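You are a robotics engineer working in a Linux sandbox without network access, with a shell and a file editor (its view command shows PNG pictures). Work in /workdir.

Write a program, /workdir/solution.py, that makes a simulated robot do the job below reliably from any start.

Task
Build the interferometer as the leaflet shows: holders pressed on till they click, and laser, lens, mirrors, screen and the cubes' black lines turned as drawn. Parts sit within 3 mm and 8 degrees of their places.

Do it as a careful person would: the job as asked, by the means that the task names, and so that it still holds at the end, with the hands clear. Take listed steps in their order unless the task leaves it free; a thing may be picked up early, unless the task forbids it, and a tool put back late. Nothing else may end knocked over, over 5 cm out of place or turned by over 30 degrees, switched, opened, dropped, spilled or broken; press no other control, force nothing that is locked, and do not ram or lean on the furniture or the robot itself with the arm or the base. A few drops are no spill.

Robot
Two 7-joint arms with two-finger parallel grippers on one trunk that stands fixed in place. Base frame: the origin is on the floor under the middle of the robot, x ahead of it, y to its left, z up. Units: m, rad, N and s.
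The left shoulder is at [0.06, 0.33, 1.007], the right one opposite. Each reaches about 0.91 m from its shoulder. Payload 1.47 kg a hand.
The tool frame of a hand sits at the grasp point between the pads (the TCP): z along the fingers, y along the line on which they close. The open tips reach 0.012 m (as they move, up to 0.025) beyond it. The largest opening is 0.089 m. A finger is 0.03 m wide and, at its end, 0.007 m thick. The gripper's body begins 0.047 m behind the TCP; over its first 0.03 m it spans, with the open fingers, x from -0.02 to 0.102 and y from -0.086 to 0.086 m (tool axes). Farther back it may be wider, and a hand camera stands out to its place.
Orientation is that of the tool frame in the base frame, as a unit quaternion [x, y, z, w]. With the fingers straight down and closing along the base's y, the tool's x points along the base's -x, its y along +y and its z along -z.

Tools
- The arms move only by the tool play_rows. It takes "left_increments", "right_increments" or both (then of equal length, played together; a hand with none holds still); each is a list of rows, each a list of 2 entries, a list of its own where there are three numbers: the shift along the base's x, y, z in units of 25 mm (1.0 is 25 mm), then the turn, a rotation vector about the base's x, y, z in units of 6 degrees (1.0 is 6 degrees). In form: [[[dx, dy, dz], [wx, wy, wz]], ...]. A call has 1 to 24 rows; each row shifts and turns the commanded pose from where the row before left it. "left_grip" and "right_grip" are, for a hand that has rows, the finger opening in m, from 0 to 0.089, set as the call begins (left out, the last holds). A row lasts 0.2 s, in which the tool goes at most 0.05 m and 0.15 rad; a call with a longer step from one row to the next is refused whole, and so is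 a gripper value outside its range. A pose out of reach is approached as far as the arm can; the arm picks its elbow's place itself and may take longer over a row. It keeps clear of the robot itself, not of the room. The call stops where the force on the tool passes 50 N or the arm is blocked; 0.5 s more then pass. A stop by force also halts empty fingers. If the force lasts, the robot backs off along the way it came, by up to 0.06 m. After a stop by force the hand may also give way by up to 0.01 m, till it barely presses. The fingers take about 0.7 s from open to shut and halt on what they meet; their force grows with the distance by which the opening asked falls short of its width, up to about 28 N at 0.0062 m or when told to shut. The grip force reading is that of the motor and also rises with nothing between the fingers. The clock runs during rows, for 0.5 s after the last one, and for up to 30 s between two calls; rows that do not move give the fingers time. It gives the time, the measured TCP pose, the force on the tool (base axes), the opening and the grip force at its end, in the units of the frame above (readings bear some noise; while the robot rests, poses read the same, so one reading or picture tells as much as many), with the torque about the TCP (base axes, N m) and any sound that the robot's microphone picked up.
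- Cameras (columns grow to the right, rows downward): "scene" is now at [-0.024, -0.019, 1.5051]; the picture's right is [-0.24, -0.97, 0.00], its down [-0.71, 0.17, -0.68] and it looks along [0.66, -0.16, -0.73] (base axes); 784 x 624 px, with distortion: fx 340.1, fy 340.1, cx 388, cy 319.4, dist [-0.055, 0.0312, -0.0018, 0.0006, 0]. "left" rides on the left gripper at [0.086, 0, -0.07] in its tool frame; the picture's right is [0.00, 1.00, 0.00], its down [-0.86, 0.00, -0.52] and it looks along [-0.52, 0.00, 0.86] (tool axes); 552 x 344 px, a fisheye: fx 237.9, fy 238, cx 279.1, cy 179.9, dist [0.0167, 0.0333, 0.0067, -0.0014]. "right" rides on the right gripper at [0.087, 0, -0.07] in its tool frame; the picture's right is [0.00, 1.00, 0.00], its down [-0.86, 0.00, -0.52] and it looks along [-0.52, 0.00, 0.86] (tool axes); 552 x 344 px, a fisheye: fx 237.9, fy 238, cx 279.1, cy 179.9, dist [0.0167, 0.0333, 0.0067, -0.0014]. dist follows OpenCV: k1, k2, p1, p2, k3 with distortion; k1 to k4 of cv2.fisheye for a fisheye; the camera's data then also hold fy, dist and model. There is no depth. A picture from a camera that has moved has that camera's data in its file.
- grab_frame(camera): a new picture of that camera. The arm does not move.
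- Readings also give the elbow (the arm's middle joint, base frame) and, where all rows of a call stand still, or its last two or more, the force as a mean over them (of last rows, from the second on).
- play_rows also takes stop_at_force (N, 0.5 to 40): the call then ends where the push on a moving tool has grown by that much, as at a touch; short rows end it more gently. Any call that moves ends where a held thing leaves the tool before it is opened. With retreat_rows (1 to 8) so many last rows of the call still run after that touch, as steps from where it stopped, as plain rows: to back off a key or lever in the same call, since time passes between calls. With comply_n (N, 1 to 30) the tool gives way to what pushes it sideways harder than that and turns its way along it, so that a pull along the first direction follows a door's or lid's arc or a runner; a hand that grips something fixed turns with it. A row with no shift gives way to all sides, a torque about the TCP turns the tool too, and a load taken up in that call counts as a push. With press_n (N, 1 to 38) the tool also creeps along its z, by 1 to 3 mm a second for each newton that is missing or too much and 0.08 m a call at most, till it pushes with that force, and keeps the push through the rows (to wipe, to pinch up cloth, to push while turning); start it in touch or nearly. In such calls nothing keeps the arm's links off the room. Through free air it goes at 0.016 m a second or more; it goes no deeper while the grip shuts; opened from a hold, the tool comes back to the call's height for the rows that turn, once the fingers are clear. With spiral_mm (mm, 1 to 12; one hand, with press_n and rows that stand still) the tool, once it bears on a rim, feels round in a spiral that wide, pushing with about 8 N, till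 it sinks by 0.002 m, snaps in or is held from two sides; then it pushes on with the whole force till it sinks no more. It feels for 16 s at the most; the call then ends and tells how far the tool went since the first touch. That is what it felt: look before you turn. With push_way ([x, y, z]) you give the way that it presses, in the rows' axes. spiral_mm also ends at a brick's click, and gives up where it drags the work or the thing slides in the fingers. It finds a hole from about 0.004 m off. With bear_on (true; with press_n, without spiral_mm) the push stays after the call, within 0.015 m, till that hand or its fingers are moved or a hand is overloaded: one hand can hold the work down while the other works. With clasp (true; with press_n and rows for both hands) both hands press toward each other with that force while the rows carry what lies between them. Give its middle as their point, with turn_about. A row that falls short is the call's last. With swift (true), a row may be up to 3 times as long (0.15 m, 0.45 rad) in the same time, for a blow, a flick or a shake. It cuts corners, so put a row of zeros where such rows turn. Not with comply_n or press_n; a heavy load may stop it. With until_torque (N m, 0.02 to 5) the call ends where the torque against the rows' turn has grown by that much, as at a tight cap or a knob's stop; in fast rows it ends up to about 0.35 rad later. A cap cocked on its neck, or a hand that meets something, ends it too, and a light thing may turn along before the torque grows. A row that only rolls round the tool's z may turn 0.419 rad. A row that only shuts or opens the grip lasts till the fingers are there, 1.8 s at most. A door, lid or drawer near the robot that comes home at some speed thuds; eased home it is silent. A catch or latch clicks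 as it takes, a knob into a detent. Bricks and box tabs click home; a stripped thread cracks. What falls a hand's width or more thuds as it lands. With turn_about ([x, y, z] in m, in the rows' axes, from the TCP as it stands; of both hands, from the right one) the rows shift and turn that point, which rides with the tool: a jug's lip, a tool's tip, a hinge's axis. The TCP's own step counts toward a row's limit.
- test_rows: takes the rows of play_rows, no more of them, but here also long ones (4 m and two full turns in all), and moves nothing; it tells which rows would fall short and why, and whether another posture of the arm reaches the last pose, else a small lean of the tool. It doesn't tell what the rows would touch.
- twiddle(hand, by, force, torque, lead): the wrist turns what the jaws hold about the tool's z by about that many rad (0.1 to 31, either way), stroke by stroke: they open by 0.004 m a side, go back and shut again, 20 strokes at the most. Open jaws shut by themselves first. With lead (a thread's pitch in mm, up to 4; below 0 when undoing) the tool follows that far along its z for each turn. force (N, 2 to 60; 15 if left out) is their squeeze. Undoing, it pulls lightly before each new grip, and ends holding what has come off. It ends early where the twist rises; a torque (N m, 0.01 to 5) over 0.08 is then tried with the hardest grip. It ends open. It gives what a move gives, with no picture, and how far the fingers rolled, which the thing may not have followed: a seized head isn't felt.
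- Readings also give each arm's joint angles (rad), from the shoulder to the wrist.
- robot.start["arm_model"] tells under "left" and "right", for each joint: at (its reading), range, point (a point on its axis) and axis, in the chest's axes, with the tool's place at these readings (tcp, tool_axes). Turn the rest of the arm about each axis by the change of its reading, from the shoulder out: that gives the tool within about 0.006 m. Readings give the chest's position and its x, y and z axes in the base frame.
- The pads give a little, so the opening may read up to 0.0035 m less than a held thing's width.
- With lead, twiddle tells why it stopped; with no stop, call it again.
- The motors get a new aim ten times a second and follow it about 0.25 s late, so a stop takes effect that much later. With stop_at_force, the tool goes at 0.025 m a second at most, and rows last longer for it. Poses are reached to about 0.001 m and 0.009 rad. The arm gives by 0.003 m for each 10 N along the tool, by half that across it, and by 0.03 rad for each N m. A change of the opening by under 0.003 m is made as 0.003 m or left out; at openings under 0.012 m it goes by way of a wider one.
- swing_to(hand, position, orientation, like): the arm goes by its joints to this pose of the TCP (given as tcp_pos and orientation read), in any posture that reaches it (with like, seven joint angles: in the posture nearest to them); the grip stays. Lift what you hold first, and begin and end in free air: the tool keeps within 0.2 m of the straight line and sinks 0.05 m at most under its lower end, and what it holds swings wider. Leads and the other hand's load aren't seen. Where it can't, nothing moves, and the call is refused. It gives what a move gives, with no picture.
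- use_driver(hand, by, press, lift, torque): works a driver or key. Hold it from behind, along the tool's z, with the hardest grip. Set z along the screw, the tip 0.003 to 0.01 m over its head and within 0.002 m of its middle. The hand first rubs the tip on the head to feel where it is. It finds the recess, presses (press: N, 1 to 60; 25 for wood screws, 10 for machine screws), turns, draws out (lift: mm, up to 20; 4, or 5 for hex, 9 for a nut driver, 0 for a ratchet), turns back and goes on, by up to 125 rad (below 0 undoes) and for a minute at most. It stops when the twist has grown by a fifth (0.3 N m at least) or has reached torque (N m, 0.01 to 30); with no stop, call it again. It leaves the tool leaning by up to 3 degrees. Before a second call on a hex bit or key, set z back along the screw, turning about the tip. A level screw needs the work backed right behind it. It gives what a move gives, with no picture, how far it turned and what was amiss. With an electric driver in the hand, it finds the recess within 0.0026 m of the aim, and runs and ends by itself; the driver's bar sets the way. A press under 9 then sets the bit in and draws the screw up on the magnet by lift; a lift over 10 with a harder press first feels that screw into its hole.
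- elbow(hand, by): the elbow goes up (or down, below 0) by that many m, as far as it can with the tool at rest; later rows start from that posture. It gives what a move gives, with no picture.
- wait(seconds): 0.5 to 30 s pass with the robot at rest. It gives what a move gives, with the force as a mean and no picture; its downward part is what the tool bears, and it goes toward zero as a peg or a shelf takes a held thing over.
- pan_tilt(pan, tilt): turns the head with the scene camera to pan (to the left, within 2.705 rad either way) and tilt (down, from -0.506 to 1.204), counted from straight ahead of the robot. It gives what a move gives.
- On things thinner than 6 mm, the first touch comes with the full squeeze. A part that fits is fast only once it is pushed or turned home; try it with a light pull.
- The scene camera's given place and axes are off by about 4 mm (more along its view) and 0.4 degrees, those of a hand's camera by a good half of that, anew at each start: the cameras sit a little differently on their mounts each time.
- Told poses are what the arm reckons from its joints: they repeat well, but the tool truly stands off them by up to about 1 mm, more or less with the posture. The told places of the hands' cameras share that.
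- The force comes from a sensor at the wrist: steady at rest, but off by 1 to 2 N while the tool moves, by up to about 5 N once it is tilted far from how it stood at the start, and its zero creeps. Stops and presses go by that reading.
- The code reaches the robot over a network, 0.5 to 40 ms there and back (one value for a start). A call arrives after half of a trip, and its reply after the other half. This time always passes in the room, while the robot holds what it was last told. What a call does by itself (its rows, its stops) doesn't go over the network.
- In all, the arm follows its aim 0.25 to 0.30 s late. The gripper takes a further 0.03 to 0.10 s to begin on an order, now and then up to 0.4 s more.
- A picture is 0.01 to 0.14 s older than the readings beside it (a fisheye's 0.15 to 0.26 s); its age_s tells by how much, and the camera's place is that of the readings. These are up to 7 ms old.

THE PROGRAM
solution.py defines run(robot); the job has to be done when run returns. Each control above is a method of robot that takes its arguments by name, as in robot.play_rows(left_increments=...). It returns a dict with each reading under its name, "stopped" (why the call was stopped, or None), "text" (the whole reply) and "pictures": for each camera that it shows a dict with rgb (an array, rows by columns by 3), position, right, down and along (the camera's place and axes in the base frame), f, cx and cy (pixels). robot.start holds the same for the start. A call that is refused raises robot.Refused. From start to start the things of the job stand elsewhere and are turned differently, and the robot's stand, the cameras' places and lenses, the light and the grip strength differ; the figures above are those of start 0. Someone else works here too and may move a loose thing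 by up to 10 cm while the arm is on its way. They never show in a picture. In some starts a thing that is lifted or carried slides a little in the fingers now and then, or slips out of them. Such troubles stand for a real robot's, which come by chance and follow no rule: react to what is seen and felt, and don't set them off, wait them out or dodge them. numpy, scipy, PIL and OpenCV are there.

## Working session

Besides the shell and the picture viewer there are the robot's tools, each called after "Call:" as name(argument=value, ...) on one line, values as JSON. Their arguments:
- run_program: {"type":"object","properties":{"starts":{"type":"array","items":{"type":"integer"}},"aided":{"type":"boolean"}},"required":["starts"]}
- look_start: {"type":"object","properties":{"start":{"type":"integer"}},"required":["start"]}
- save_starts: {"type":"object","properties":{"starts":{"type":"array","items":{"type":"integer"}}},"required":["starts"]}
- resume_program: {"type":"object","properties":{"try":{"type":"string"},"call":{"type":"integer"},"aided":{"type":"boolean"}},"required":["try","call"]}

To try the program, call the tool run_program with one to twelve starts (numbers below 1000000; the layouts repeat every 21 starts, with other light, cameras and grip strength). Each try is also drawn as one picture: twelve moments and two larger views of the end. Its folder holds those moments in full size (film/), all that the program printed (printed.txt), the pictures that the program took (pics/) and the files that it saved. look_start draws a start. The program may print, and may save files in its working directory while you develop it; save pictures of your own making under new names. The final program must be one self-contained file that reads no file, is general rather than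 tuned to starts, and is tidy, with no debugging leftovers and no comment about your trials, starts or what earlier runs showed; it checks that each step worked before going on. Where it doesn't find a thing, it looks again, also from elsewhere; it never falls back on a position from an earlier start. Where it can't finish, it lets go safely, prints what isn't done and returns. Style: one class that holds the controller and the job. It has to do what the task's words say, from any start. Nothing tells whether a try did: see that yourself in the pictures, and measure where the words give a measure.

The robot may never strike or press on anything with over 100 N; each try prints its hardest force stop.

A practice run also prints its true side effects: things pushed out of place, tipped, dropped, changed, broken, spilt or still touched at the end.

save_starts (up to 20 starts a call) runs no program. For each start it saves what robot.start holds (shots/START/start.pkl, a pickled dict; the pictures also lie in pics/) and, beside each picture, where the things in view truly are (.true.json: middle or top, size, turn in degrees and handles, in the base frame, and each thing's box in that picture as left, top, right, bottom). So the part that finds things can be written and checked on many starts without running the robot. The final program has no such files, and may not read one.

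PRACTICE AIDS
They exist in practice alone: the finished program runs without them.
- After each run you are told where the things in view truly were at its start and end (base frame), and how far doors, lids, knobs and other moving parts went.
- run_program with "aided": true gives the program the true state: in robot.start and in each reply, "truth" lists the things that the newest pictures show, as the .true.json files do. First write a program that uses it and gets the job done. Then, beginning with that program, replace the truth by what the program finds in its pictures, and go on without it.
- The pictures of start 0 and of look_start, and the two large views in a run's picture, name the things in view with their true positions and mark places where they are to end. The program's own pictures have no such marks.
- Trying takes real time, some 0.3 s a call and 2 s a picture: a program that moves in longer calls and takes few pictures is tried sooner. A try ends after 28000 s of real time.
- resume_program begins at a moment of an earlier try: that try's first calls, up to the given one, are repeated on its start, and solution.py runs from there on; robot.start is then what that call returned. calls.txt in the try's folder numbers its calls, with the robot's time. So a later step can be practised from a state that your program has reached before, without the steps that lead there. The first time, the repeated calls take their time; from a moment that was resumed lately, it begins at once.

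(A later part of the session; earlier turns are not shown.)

Call:
run_program(starts=[47,48,49,50,51,52,53,54], aided=true)

```text
start 47: the program ran to its end; ended at 31 s after 15 calls; force stops 0; side effects: none; picture: runs/017_start47/film.png
truly, at the start (base frame, m): breadboard middle [0.671, -0.311, 0.752], turned -103.0 degrees; laser cradle middle [0.717, -0.004, 0.773], turned -98.0 degrees; lens post middle [0.705, -0.093, 0.785], turned -98.0 degrees; cube table middle [0.563, -0.075, 0.773], turned -98.0 degrees; kinematic mount middle [0.644, -0.085, 0.783], turned -98.0 degrees; kinematic mount middle [0.656, 0.004, 0.783], turned -98.0 degrees; cube table middle [0.777, -0.103, 0.773], turned -98.0 degrees; screen clip middle [0.575, 0.015, 0.775], turned -98.0 degrees; laser module middle [0.485, -0.361, 0.752], turned -99.0 degrees; beam splitter cube middle [0.516, -0.145, 0.752], turned -106.0 degrees; mirror slide middle [0.503, -0.639, 0.763], turned -98.0 degrees; beam splitter cube middle [0.517, -0.278, 0.752], turned -107.0 degrees; mirror slide middle [0.568, -0.647, 0.763], turned -98.0 degrees; viewing screen middle [0.632, -0.656, 0.77], turned -98.0 degrees; click-on post holder middle [0.515, -0.491, 0.761], turned -116.0 degrees; click-on post holder middle [0.568, -0.509, 0.761], turned -93.0 degrees
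truly, at the end (base frame, m): breadboard middle [0.671, -0.311, 0.752], turned -103.0 degrees; laser cradle middle [0.717, -0.004, 0.773], turned -98.0 degrees; lens post middle [0.705, -0.093, 0.785], turned -98.0 degrees; cube table middle [0.563, -0.075, 0.773], turned -98.0 degrees; kinematic mount middle [0.644, -0.085, 0.783], turned -98.0 degrees; kinematic mount middle [0.656, 0.004, 0.783], turned -98.0 degrees; cube table middle [0.777, -0.103, 0.773], turned -98.0 degrees; screen clip middle [0.575, 0.015, 0.775], turned -98.0 degrees; laser module middle [0.485, -0.361, 0.752], turned -99.0 degrees; beam splitter cube middle [0.516, -0.145, 0.752], turned -106.0 degrees; mirror slide middle [0.503, -0.639, 0.763], turned -98.0 degrees; beam splitter cube middle [0.517, -0.278, 0.752], turned -107.0 degrees; mirror slide middle [0.568, -0.647, 0.763], turned -98.0 degrees; viewing screen middle [0.632, -0.656, 0.77], turned -98.0 degrees; click-on post holder middle [0.515, -0.491, 0.761], turned -116.0 degrees; click-on post holder middle [0.568, -0.509, 0.761], turned -93.0 degrees

start 48: the program ran to its end; ended at 30 s after 15 calls; force stops 0; side effects: none; picture: runs/017_start48/film.png
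truly, at the start (base frame, m): breadboard middle [0.727, -0.193, 0.752], turned -88.0 degrees; laser cradle middle [0.714, 0.111, 0.773], turned -88.0 degrees; lens post middle [0.717, 0.021, 0.785], turned -88.0 degrees; cube table middle [0.573, 0.016, 0.773], turned -88.0 degrees; kinematic mount middle [0.655, 0.019, 0.783], turned -88.0 degrees; kinematic mount middle [0.652, 0.109, 0.783], turned -88.0 degrees; cube table middle [0.789, 0.024, 0.773], turned -88.0 degrees; screen clip middle [0.57, 0.106, 0.775], turned -88.0 degrees; laser module middle [0.538, -0.262, 0.752], turned -108.0 degrees; beam splitter cube middle [0.543, -0.111, 0.752], turned -106.0 degrees; mirror slide middle [0.61, -0.55, 0.763], turned -88.0 degrees; beam splitter cube middle [0.541, -0.18, 0.752], turned -58.0 degrees; mirror slide middle [0.675, -0.548, 0.763], turned -88.0 degrees; viewing screen middle [0.74, -0.545, 0.77], turned -88.0 degrees; click-on post holder middle [0.597, -0.382, 0.761], turned -88.0 degrees; click-on post holder middle [0.657, -0.406, 0.761], turned -93.0 degrees
truly, at the end (base frame, m): breadboard middle [0.727, -0.193, 0.752], turned -88.0 degrees; laser cradle middle [0.714, 0.111, 0.773], turned -88.0 degrees; lens post middle [0.717, 0.021, 0.785], turned -88.0 degrees; cube table middle [0.573, 0.016, 0.773], turned -88.0 degrees; kinematic mount middle [0.655, 0.019, 0.783], turned -88.0 degrees; kinematic mount middle [0.652, 0.109, 0.783], turned -88.0 degrees; cube table middle [0.789, 0.024, 0.773], turned -88.0 degrees; screen clip middle [0.57, 0.106, 0.775], turned -88.0 degrees; laser module middle [0.538, -0.262, 0.752], turned -108.0 degrees; beam splitter cube middle [0.543, -0.111, 0.752], turned -106.0 degrees; mirror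 slide middle [0.61, -0.55, 0.763], turned -88.0 degrees; beam splitter cube middle [0.541, -0.18, 0.752], turned -58.0 degrees; mirror slide middle [0.675, -0.548, 0.763], turned -88.0 degrees; viewing screen middle [0.74, -0.545, 0.77], turned -88.0 degrees; click-on post holder middle [0.597, -0.382, 0.761], turned -88.0 degrees; click-on post holder middle [0.657, -0.406, 0.761], turned -93.0 degrees

start 49: the program ran to its end; ended at 31 s after 15 calls; force stops 0; side effects: none; picture: runs/017_start49/film.png
truly, at the start (base frame, m): breadboard middle [0.746, -0.167, 0.752], turned -96.0 degrees; laser cradle middle [0.708, 0.13, 0.773], turned -85.0 degrees; lens post middle [0.716, 0.04, 0.785], turned -85.0 degrees; cube table middle [0.573, 0.026, 0.773], turned -85.0 degrees; kinematic mount middle [0.655, 0.034, 0.783], turned -85.0 degrees; kinematic mount middle [0.646, 0.124, 0.783], turned -85.0 degrees; cube table middle [0.788, 0.047, 0.773], turned -85.0 degrees; screen clip middle [0.565, 0.116, 0.775], turned -85.0 degrees; laser module middle [0.564, -0.291, 0.752], turned -84.0 degrees; beam splitter cube middle [0.558, -0.078, 0.752], turned -65.0 degrees; mirror slide middle [0.641, -0.537, 0.763], turned -85.0 degrees; beam splitter cube middle [0.568, -0.183, 0.752], turned -84.0 degrees; mirror slide middle [0.706, -0.531, 0.763], turned -85.0 degrees; viewing screen middle [0.77, -0.524, 0.77], turned -85.0 degrees; click-on post holder middle [0.57, -0.381, 0.761], turned -103.0 degrees; click-on post holder middle [0.64, -0.396, 0.761], turned -63.0 degrees
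truly, at the end (base frame, m): breadboard middle [0.746, -0.167, 0.752], turned -96.0 degrees; laser cradle middle [0.708, 0.13, 0.773], turned -85.0 degrees; lens post middle [0.716, 0.04, 0.785], turned -85.0 degrees; cube table middle [0.573, 0.026, 0.773], turned -85.0 degrees; kinematic mount middle [0.655, 0.034, 0.783], turned -85.0 degrees; kinematic mount middle [0.646, 0.124, 0.783], turned -85.0 degrees; cube table middle [0.788, 0.047, 0.773], turned -85.0 degrees; screen clip middle [0.565, 0.116, 0.775], turned -85.0 degrees; laser module middle [0.564, -0.291, 0.752], turned -84.0 degrees; beam splitter cube middle [0.558, -0.078, 0.752], turned -65.0 degrees; mirror slide middle [0.641, -0.537, 0.763], turned -85.0 degrees; beam splitter cube middle [0.568, -0.183, 0.752], turned -84.0 degrees; mirror slide middle [0.706, -0.531, 0.763], turned -85.0 degrees; viewing screen middle [0.77, -0.524, 0.77], turned -85.0 degrees; click-on post holder middle [0.57, -0.381, 0.761], turned -103.0 degrees; click-on post holder middle [0.64, -0.396, 0.761], turned -63.0 degrees

start 50: the program ran to its end; ended at 31 s after 15 calls; force stops 0; side effects: none; picture: runs/017_start50/film.png
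truly, at the start (base frame, m): breadboard middle [0.741, -0.235, 0.752], turned -86.0 degrees; laser cradle middle [0.719, 0.075, 0.773], turned -89.0 degrees; lens post middle [0.72, -0.015, 0.785], turned -89.0 degrees; cube table middle [0.576, -0.017, 0.773], turned -89.0 degrees; kinematic mount middle [0.658, -0.016, 0.783], turned -89.0 degrees; kinematic mount middle [0.657, 0.074, 0.783], turned -89.0 degrees; cube table middle [0.792, -0.014, 0.773], turned -89.0 degrees; screen clip middle [0.575, 0.073, 0.775], turned -89.0 degrees; laser module middle [0.549, -0.317, 0.752], turned -69.0 degrees; beam splitter cube middle [0.557, -0.102, 0.752], turned -109.0 degrees; mirror slide middle [0.599, -0.584, 0.763], turned -89.0 degrees; beam splitter cube middle [0.572, -0.248, 0.752], turned -80.0 degrees; mirror slide middle [0.664, -0.583, 0.763], turned -89.0 degrees; viewing screen middle [0.729, -0.582, 0.77], turned -89.0 degrees; click-on post holder middle [0.561, -0.442, 0.761], turned -118.0 degrees; click-on post holder middle [0.633, -0.43, 0.761], turned -103.0 degrees
truly, at the end (base frame, m): breadboard middle [0.741, -0.235, 0.752], turned -86.0 degrees; laser cradle middle [0.719, 0.075, 0.773], turned -89.0 degrees; lens post middle [0.72, -0.015, 0.785], turned -89.0 degrees; cube table middle [0.576, -0.017, 0.773], turned -89.0 degrees; kinematic mount middle [0.658, -0.016, 0.783], turned -89.0 degrees; kinematic mount middle [0.657, 0.074, 0.783], turned -89.0 degrees; cube table middle [0.792, -0.014, 0.773], turned -89.0 degrees; screen clip middle [0.575, 0.073, 0.775], turned -89.0 degrees; laser module middle [0.549, -0.317, 0.752], turned -69.0 degrees; beam splitter cube middle [0.557, -0.102, 0.752], turned -109.0 degrees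; mirror slide middle [0.599, -0.584, 0.763], turned -89.0 degrees; beam splitter cube middle [0.572, -0.248, 0.752], turned -80.0 degrees; mirror slide middle [0.664, -0.583, 0.763], turned -89.0 degrees; viewing screen middle [0.729, -0.582, 0.77], turned -89.0 degrees; click-on post holder middle [0.561, -0.442, 0.761], turned -118.0 degrees; click-on post holder middle [0.633, -0.43, 0.761], turned -103.0 degrees

start 51: the program ran to its end; ended at 31 s after 15 calls; force stops 0; side effects: none; picture: runs/017_start51/film.png
truly, at the start (base frame, m): breadboard middle [0.636, -0.323, 0.752], turned -104.0 degrees; laser cradle middle [0.72, -0.034, 0.773], turned -101.0 degrees; lens post middle [0.703, -0.122, 0.785], turned -101.0 degrees; cube table middle [0.561, -0.095, 0.773], turned -101.0 degrees; kinematic mount middle [0.642, -0.111, 0.783], turned -101.0 degrees; kinematic mount middle [0.659, -0.022, 0.783], turned -101.0 degrees; cube table middle [0.773, -0.136, 0.773], turned -101.0 degrees; screen clip middle [0.578, -0.007, 0.775], turned -101.0 degrees; laser module middle [0.443, -0.37, 0.752], turned -100.0 degrees; beam splitter cube middle [0.488, -0.241, 0.752], turned -91.0 degrees; mirror slide middle [0.469, -0.655, 0.763], turned -101.0 degrees; beam splitter cube middle [0.468, -0.303, 0.752], turned -105.0 degrees; mirror slide middle [0.533, -0.667, 0.763], turned -101.0 degrees; viewing screen middle [0.597, -0.679, 0.77], turned -101.0 degrees; click-on post holder middle [0.473, -0.503, 0.761], turned -106.0 degrees; click-on post holder middle [0.54, -0.509, 0.761], turned -70.0 degrees
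truly, at the end (base frame, m): breadboard middle [0.636, -0.323, 0.752], turned -104.0 degrees; laser cradle middle [0.72, -0.034, 0.773], turned -101.0 degrees; lens post middle [0.703, -0.122, 0.785], turned -101.0 degrees; cube table middle [0.561, -0.095, 0.773], turned -101.0 degrees; kinematic mount middle [0.642, -0.111, 0.783], turned -101.0 degrees; kinematic mount middle [0.659, -0.022, 0.783], turned -101.0 degrees; cube table middle [0.773, -0.136, 0.773], turned -101.0 degrees; screen clip middle [0.578, -0.007, 0.775], turned -101.0 degrees; laser module middle [0.443, -0.37, 0.752], turned -100.0 degrees; beam splitter cube middle [0.488, -0.241, 0.752], turned -91.0 degrees; mirror slide middle [0.469, -0.655, 0.763], turned -101.0 degrees; beam splitter cube middle [0.468, -0.303, 0.752], turned -105.0 degrees; mirror slide middle [0.533, -0.667, 0.763], turned -101.0 degrees; viewing screen middle [0.597, -0.679, 0.77], turned -101.0 degrees; click-on post holder middle [0.473, -0.503, 0.761], turned -106.0 degrees; click-on post holder middle [0.54, -0.509, 0.761], turned -70.0 degrees

start 52: the program ran to its end; ended at 31 s after 15 calls; force stops 0; side effects: none; picture: runs/017_start52/film.png
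truly, at the start (base frame, m): breadboard middle [0.694, -0.273, 0.752], turned -96.0 degrees; laser cradle middle [0.733, 0.032, 0.773], turned -94.0 degrees; lens post middle [0.726, -0.057, 0.785], turned -94.0 degrees; cube table middle [0.582, -0.046, 0.773], turned -94.0 degrees; kinematic mount middle [0.664, -0.053, 0.783], turned -94.0 degrees; kinematic mount middle [0.671, 0.037, 0.783], turned -94.0 degrees; cube table middle [0.798, -0.063, 0.773], turned -94.0 degrees; screen clip middle [0.589, 0.043, 0.775], turned -94.0 degrees; laser module middle [0.507, -0.359, 0.752], turned -75.0 degrees; beam splitter cube middle [0.529, -0.179, 0.752], turned -90.0 degrees; mirror slide middle [0.554, -0.613, 0.763], turned -94.0 degrees; beam splitter cube middle [0.536, -0.261, 0.752], turned -84.0 degrees; mirror slide middle [0.619, -0.618, 0.763], turned -94.0 degrees; viewing screen middle [0.684, -0.623, 0.77], turned -94.0 degrees; click-on post holder middle [0.542, -0.48, 0.761], turned -89.0 degrees; click-on post holder middle [0.6, -0.457, 0.761], turned -99.0 degrees
truly, at the end (base frame, m): breadboard middle [0.694, -0.273, 0.752], turned -96.0 degrees; laser cradle middle [0.733, 0.032, 0.773], turned -94.0 degrees; lens post middle [0.726, -0.057, 0.785], turned -94.0 degrees; cube table middle [0.582, -0.046, 0.773], turned -94.0 degrees; kinematic mount middle [0.664, -0.053, 0.783], turned -94.0 degrees; kinematic mount middle [0.671, 0.037, 0.783], turned -94.0 degrees; cube table middle [0.798, -0.063, 0.773], turned -94.0 degrees; screen clip middle [0.589, 0.043, 0.775], turned -94.0 degrees; laser module middle [0.507, -0.359, 0.752], turned -75.0 degrees; beam splitter cube middle [0.529, -0.179, 0.752], turned -90.0 degrees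; mirror slide middle [0.554, -0.613, 0.763], turned -94.0 degrees; beam splitter cube middle [0.536, -0.261, 0.752], turned -84.0 degrees; mirror slide middle [0.619, -0.618, 0.763], turned -94.0 degrees; viewing screen middle [0.684, -0.623, 0.77], turned -94.0 degrees; click-on post holder middle [0.542, -0.48, 0.761], turned -89.0 degrees; click-on post holder middle [0.6, -0.457, 0.761], turned -99.0 degrees

start 53: the program ran to its end; ended at 32 s after 15 calls; force stops 0; side effects: none; picture: runs/017_start53/film.png
truly, at the start (base frame, m): breadboard middle [0.677, -0.326, 0.752], turned -101.0 degrees; laser cradle middle [0.725, -0.022, 0.773], turned -97.0 degrees; lens post middle [0.714, -0.111, 0.785], turned -97.0 degrees; cube table middle [0.571, -0.094, 0.773], turned -97.0 degrees; kinematic mount middle [0.653, -0.104, 0.783], turned -97.0 degrees; kinematic mount middle [0.664, -0.014, 0.783], turned -97.0 degrees; cube table middle [0.786, -0.12, 0.773], turned -97.0 degrees; screen clip middle [0.582, -0.004, 0.775], turned -97.0 degrees; laser module middle [0.512, -0.349, 0.752], turned -94.0 degrees; beam splitter cube middle [0.53, -0.221, 0.752], turned -69.0 degrees; mirror slide middle [0.518, -0.658, 0.763], turned -97.0 degrees; beam splitter cube middle [0.496, -0.266, 0.752], turned -104.0 degrees; mirror slide middle [0.582, -0.666, 0.763], turned -97.0 degrees; viewing screen middle [0.647, -0.674, 0.77], turned -97.0 degrees; click-on post holder middle [0.494, -0.519, 0.761], turned -77.0 degrees; click-on post holder middle [0.599, -0.515, 0.761], turned -97.0 degrees
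truly, at the end (base frame, m): breadboard middle [0.677, -0.326, 0.752], turned -101.0 degrees; laser cradle middle [0.725, -0.022, 0.773], turned -97.0 degrees; lens post middle [0.714, -0.111, 0.785], turned -97.0 degrees; cube table middle [0.571, -0.094, 0.773], turned -97.0 degrees; kinematic mount middle [0.653, -0.104, 0.783], turned -97.0 degrees; kinematic mount middle [0.664, -0.014, 0.783], turned -97.0 degrees; cube table middle [0.786, -0.12, 0.773], turned -97.0 degrees; screen clip middle [0.582, -0.004, 0.775], turned -97.0 degrees; laser module middle [0.512, -0.349, 0.752], turned -94.0 degrees; beam splitter cube middle [0.53, -0.221, 0.752], turned -69.0 degrees; mirror slide middle [0.518, -0.658, 0.763], turned -97.0 degrees; beam splitter cube middle [0.496, -0.266, 0.752], turned -104.0 degrees; mirror slide middle [0.582, -0.666, 0.763], turned -97.0 degrees; viewing screen middle [0.647, -0.674, 0.77], turned -97.0 degrees; click-on post holder middle [0.494, -0.519, 0.761], turned -77.0 degrees; click-on post holder middle [0.599, -0.515, 0.761], turned -97.0 degrees

start 54: the program ran to its end; ended at 29 s after 15 calls; force stops 0; side effects: none; picture: runs/017_start54/film.png
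truly, at the start (base frame, m): breadboard middle [0.665, -0.341, 0.752], turned -109.0 degrees; laser cradle middle [0.725, -0.036, 0.773], turned -101.0 degrees; lens post middle [0.709, -0.124, 0.785], turned -101.0 degrees; cube table middle [0.567, -0.098, 0.773], turned -101.0 degrees; kinematic mount middle [0.648, -0.113, 0.783], turned -101.0 degrees; kinematic mount middle [0.664, -0.024, 0.783], turned -101.0 degrees; cube table middle [0.779, -0.137, 0.773], turned -101.0 degrees; screen clip middle [0.584, -0.009, 0.775], turned -101.0 degrees; laser module middle [0.491, -0.375, 0.752], turned -108.0 degrees; beam splitter cube middle [0.508, -0.227, 0.752], turned -77.0 degrees; mirror slide middle [0.478, -0.658, 0.763], turned -101.0 degrees; beam splitter cube middle [0.493, -0.309, 0.752], turned -115.0 degrees; mirror slide middle [0.541, -0.67, 0.763], turned -101.0 degrees; viewing screen middle [0.605, -0.682, 0.77], turned -101.0 degrees; click-on post holder middle [0.461, -0.477, 0.761], turned -90.0 degrees; click-on post holder middle [0.523, -0.528, 0.761], turned -117.0 degrees
truly, at the end (base frame, m): breadboard middle [0.665, -0.341, 0.752], turned -109.0 degrees; laser cradle middle [0.725, -0.036, 0.773], turned -101.0 degrees; lens post middle [0.709, -0.124, 0.785], turned -101.0 degrees; cube table middle [0.567, -0.098, 0.773], turned -101.0 degrees; kinematic mount middle [0.648, -0.113, 0.783], turned -101.0 degrees; kinematic mount middle [0.664, -0.024, 0.783], turned -101.0 degrees; cube table middle [0.779, -0.137, 0.773], turned -101.0 degrees; screen clip middle [0.584, -0.009, 0.775], turned -101.0 degrees; laser module middle [0.491, -0.375, 0.752], turned -108.0 degrees; beam splitter cube middle [0.508, -0.227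, 0.752], turned -77.0 degrees; mirror slide middle [0.478, -0.658, 0.763], turned -101.0 degrees; beam splitter cube middle [0.493, -0.309, 0.752], turned -115.0 degrees; mirror slide middle [0.541, -0.67, 0.763], turned -101.0 degrees; viewing screen middle [0.605, -0.682, 0.77], turned -101.0 degrees; click-on post holder middle [0.461, -0.477, 0.761], turned -90.0 degrees; click-on post holder middle [0.523, -0.528, 0.761], turned -117.0 degrees
```

```bash
cd /workdir && ls && tail -30 runs/017_start47/log.txt; cat runs/017_start47/printed.txt | tail -20; cat dev/tail.py; cat mk.sh
```

```text
base.py
cal0.py
cal5.npy
crop.py
data
dev
dev_bak016
dims.py
leaf.py
mk.sh
mont.py
pics
runs
sharp.py
sheet.py
shots
solution.py
start0
survey.py
v
vis0.py
  #9 look 2
    board (3.9 -1.5 -0.5 | -0.4 0.3 -0.0)
  #10 t25 17 [621.8 -299.5 913.8] e [0.4 -0.7 0.4] F [-0.2 0.3 0.4] M [-0.06 -0.02 0.01] w88.8  Q [-13 21 18 100 -7 61 21]    
  #11 look 3
    board (-2.4 -1.4 0.4 | 0.5 0.0 0.0)
  #12 t27 5 [621.2 -298.8 791.3] e [-0.1 0.2 -122.3] F [0.2 0.1 0.4] M [-0.02 0.05 0.00] w20.0  Q [-12 32 17 105 -13 45 25]    
  #13 t29 13 [621.4 -298.9 782.0] e [0.4 -0.2 -9.2] F [-0.2 0.3 0.7] M [-0.04 0.02 0.01] w19.6 T Q [-12 33 17 106 -13 43 25] stopped in row 8 TOUCH   
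  #14 t31 6 [621.0 -298.2 873.4] e [-0.4 0.7 91.4] F [-0.1 0.3 0.5] M [-0.05 -0.01 0.00] w88.8  Q [-13 24 18 103 -9 55 22]    
  #15 look 4
    board (0.2 -0.3 0.2 | -0.0 -0.0 -0.0)
Traceback (most recent call last):
  File "solution.py", line 2012, in run
    try: harness(b) if 'harness' in globals() else b.run()
         ~~~~~~~^^^
  File "solution.py", line 2044, in harness
    b.run()
    ~~~~~^^
  File "solution.py", line 1924, in run
    views = next(filter(None, (self.attempt('the board', self.calibrate)
  File "solution.py", line 1924, in <genexpr>
    views = next(filter(None, (self.attempt('the board', self.calibrate)
                               ~~~~~~~~~~~~^^^^^^^^^^^^^^^^^^^^^^^^^^^^^
  File "solution.py", line 1900, in attempt
    return action(*arguments)
  File "solution.py", line 2000, in g
    if name == 'calibrate': log('    mount', fmt(self.mount_error), 'board', fmt(self.board))
                                                 ^^^^^^^^^^^^^^^^
AttributeError: 'Builder' object has no attribute 'mount_error'. Did you mean: 'mount_errors'?



# ---- development tail
import pickle, time, os, traceback, copy
LOG = open('log.txt', 'w')
LOOKS = []
def log(*a):
    LOG.write(' '.join(str(x) for x in a) + '\n'); LOG.flush()
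def fmt(p): return '(%.1f %.1f %.1f | %.1f %.1f %.1f)' % (*p[:3, 3] / MM, *turn_of(p) / DEG)
def fl(v, n=1): return '[' + ' '.join('%.*f' % (n, x) for x in v) + ']'
def snapshot(b):
    d = {k: copy.deepcopy(v) for k, v in vars(b).items() if k not in ('robot', 'reading', 'parts', 'held', 'leaflet', 'sockets', 'lost') and not callable(v)}
    d['parts'] = [dict(vars(p), kind=p.kind.name, held=p is b.held, step=None if p.step is None else STEPS.index(p.step)) for p in b.parts]
    d['sockets'] = [(next(n for n in SOCKETS if SOCKETS[n] is s.kind), s.pose) for s in b.sockets]
    d['lost'] = [(p.kind.name, p.pose) for p in b.lost]
    return d
class Spy:
    def __init__(s, robot): s.r = robot; s.start = robot.start; s.Refused = robot.Refused; s.n = 0; s.truth = None
    def __getattr__(s, name):
        def call(**kw):
            r = getattr(s.r, name)(**kw); s.n += 1; b = s.b
            if name == 'grab_frame':
                LOOKS.append(dict(snapshot(b), call=s.n, hand=b.hand(), opening=b.read('width'), mount_error=b.mount_errors[b.side], truth=r.get('truth'), step=STEP[0], phase=STEP[1]))
                s.truth = r.get('truth')
                log('  #%d look %d' % (s.n, len(LOOKS) - 1))
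            elif 'right_tcp_pos' in r:
                extra = [l for l in r['text'].split('\n') if not l.startswith(('left', 'right', 'chest', 'head', 'time', 'truth', 'stops so'))]
                r0 = r; r = {k.replace(b.side, 'right'): v for k, v in r.items() if b.side == 'right' or not k.startswith('right')}; e = np.array(r['right_tcp_pos']) - b.aim[:3, 3]
                log('  #%d t%.0f' % (s.n, r['time_s']), len(kw.get(b.side + '_increments', [])), fl(np.array(r['right_tcp_pos']) / MM), 'e', fl(e / MM), 'F', fl(r['right_force']), 'M', fl(r['right_torque'], 2), 'w%.1f' % (r['right_width'] / MM), 'T' if 'stop_at_force' in kw else '', 'Q', fl(np.degrees(r['right_joint angles']), 0), ' '.join(extra).replace('(right hand): the force on the tool changed by as much as was asked', 'TOUCH').split('; the commanded')[0][:200], 'SNAP' if 'snap' in r['text'] else '', 'THUD' if 'thud' in r['text'] else '', 'LEFT' if b.side == 'left' else ''); r = r0
            return r
        return call
STEP = ['', '']
_likeness = likeness
def likeness(model, pose, views, shifts=None):
    if shifts is not None: return _likeness(model, pose, views, shifts)
    r = _likeness(model, pose, views)
    if GRIP: log('    like', '%.2f' % r[0])
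    return r
GRIP = []
_locate = locate
def locate(model, pose, views, *a, **k):
    s, p = _locate(model, pose, views, *a, **k)
    if STEP[1] not in ('survey', 'find'): log('    locate', model.name, '%.2f' % s, fmt(inverse(pose) @ p))
    return s, p
def traced(name):
    f = getattr(Builder, name)
    def g(self, *a, **k):
        if name == 'build': STEP[0] = a[0].kind.name + '@' + a[0].stud; log('==', STEP[0])
        elif name == 'inspect': STEP[0] = 'inspect'; log('== inspect')
        elif name not in ('measure_grip', 'set_board', 'match_anyhow'): log('-', name); STEP[1] = name
        grip, board = self.grip, self.board
        if name == 'measure_grip': GRIP.append(1)
        try: r = f(self, *a, **k)
        except RuntimeError as e:
            if name in ('build', 'calibrate', 'inspect', 'put_away'): log('!!', STEP, e)
            raise
        GRIP.clear()
        if name == 'measure_grip': log('    grip change', fl(turn_of(self.grip @ inverse(grip)) / DEG), 'contact', fl((put(self.grip, self.held.kind.contact) - put(grip, self.held.kind.contact)) / MM))
        if name == 'set_board' and board is not None: log('    board', fmt(inverse(board) @ self.board))
        if name == 'approach': log('    plan lean %.0f width %.1f cost %.1f' % (np.degrees(np.arccos(-(settled(r) @ self.hold.hand)[2, 2])), self.hold.width / MM, self.hold.cost), '' if self.hold.stopover is None else 'STOPOVER %s w%.0f %s up %s' % (self.side, self.hold.width / MM, fl(self.hold.stopover[:3, 3] / MM, 0), fl(self.hold.stopover[2, :3], 1)))
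        if name == 'calibrate': log('    mount', fmt(self.mount_error), 'board', fmt(self.board))
        if name == 'survey': log('    parts', *['%s:%.2f' % (p.kind.name[:7], p.score) for p in self.parts])
        if name == 'match_anyhow': log('    anyhow %.2f' % r[0], '' if r[1] is None else 'at %s up %s' % (fl(put(r[1], a[0].middle) / MM, 0), fl(r[1][2, :3], 2)))
        if name == 'find':
            STEP[1] = 'approach'; p = self.parts[-1]
            log('    found', 'NOTHING' if self.missing(a[0].kind) else '%.2f at %s up %s' % (p.score, fl(put(p.pose, p.kind.middle) / MM, 0), fl(p.pose[2, :3], 2)))
        return r
    setattr(Builder, name, g)
for _n in 'build approach take drag carry insert centre release check measure_grip set_board calibrate survey recover find match_anyhow set_down put_away inspect'.split():
    traced(_n)
def run(robot):
    spy = Spy(robot); b = spy.b = Builder(spy); t = time.time()
    try: harness(b) if 'harness' in globals() else b.run()
    except Exception: log(traceback.format_exc()); print(traceback.format_exc()[-200:])
    pickle.dump(dict(looks=LOOKS, leaflet=b.leaflet), open('looks.pkl', 'wb'))
    print('real %.0f s, cpu %.0f s, calls %d' % (time.time() - t, time.process_time(), spy.n))
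cd /workdir; cat dev/p1.py dev/p2.py dev/p2b.py dev/p3.py > dev/core.py
if [ "$1" = dev ]; then cat dev/core.py dev/tail.py $2 > solution.py; fi
if [ "$1" = final ]; then cp dev/core.py solution.py; fi
```

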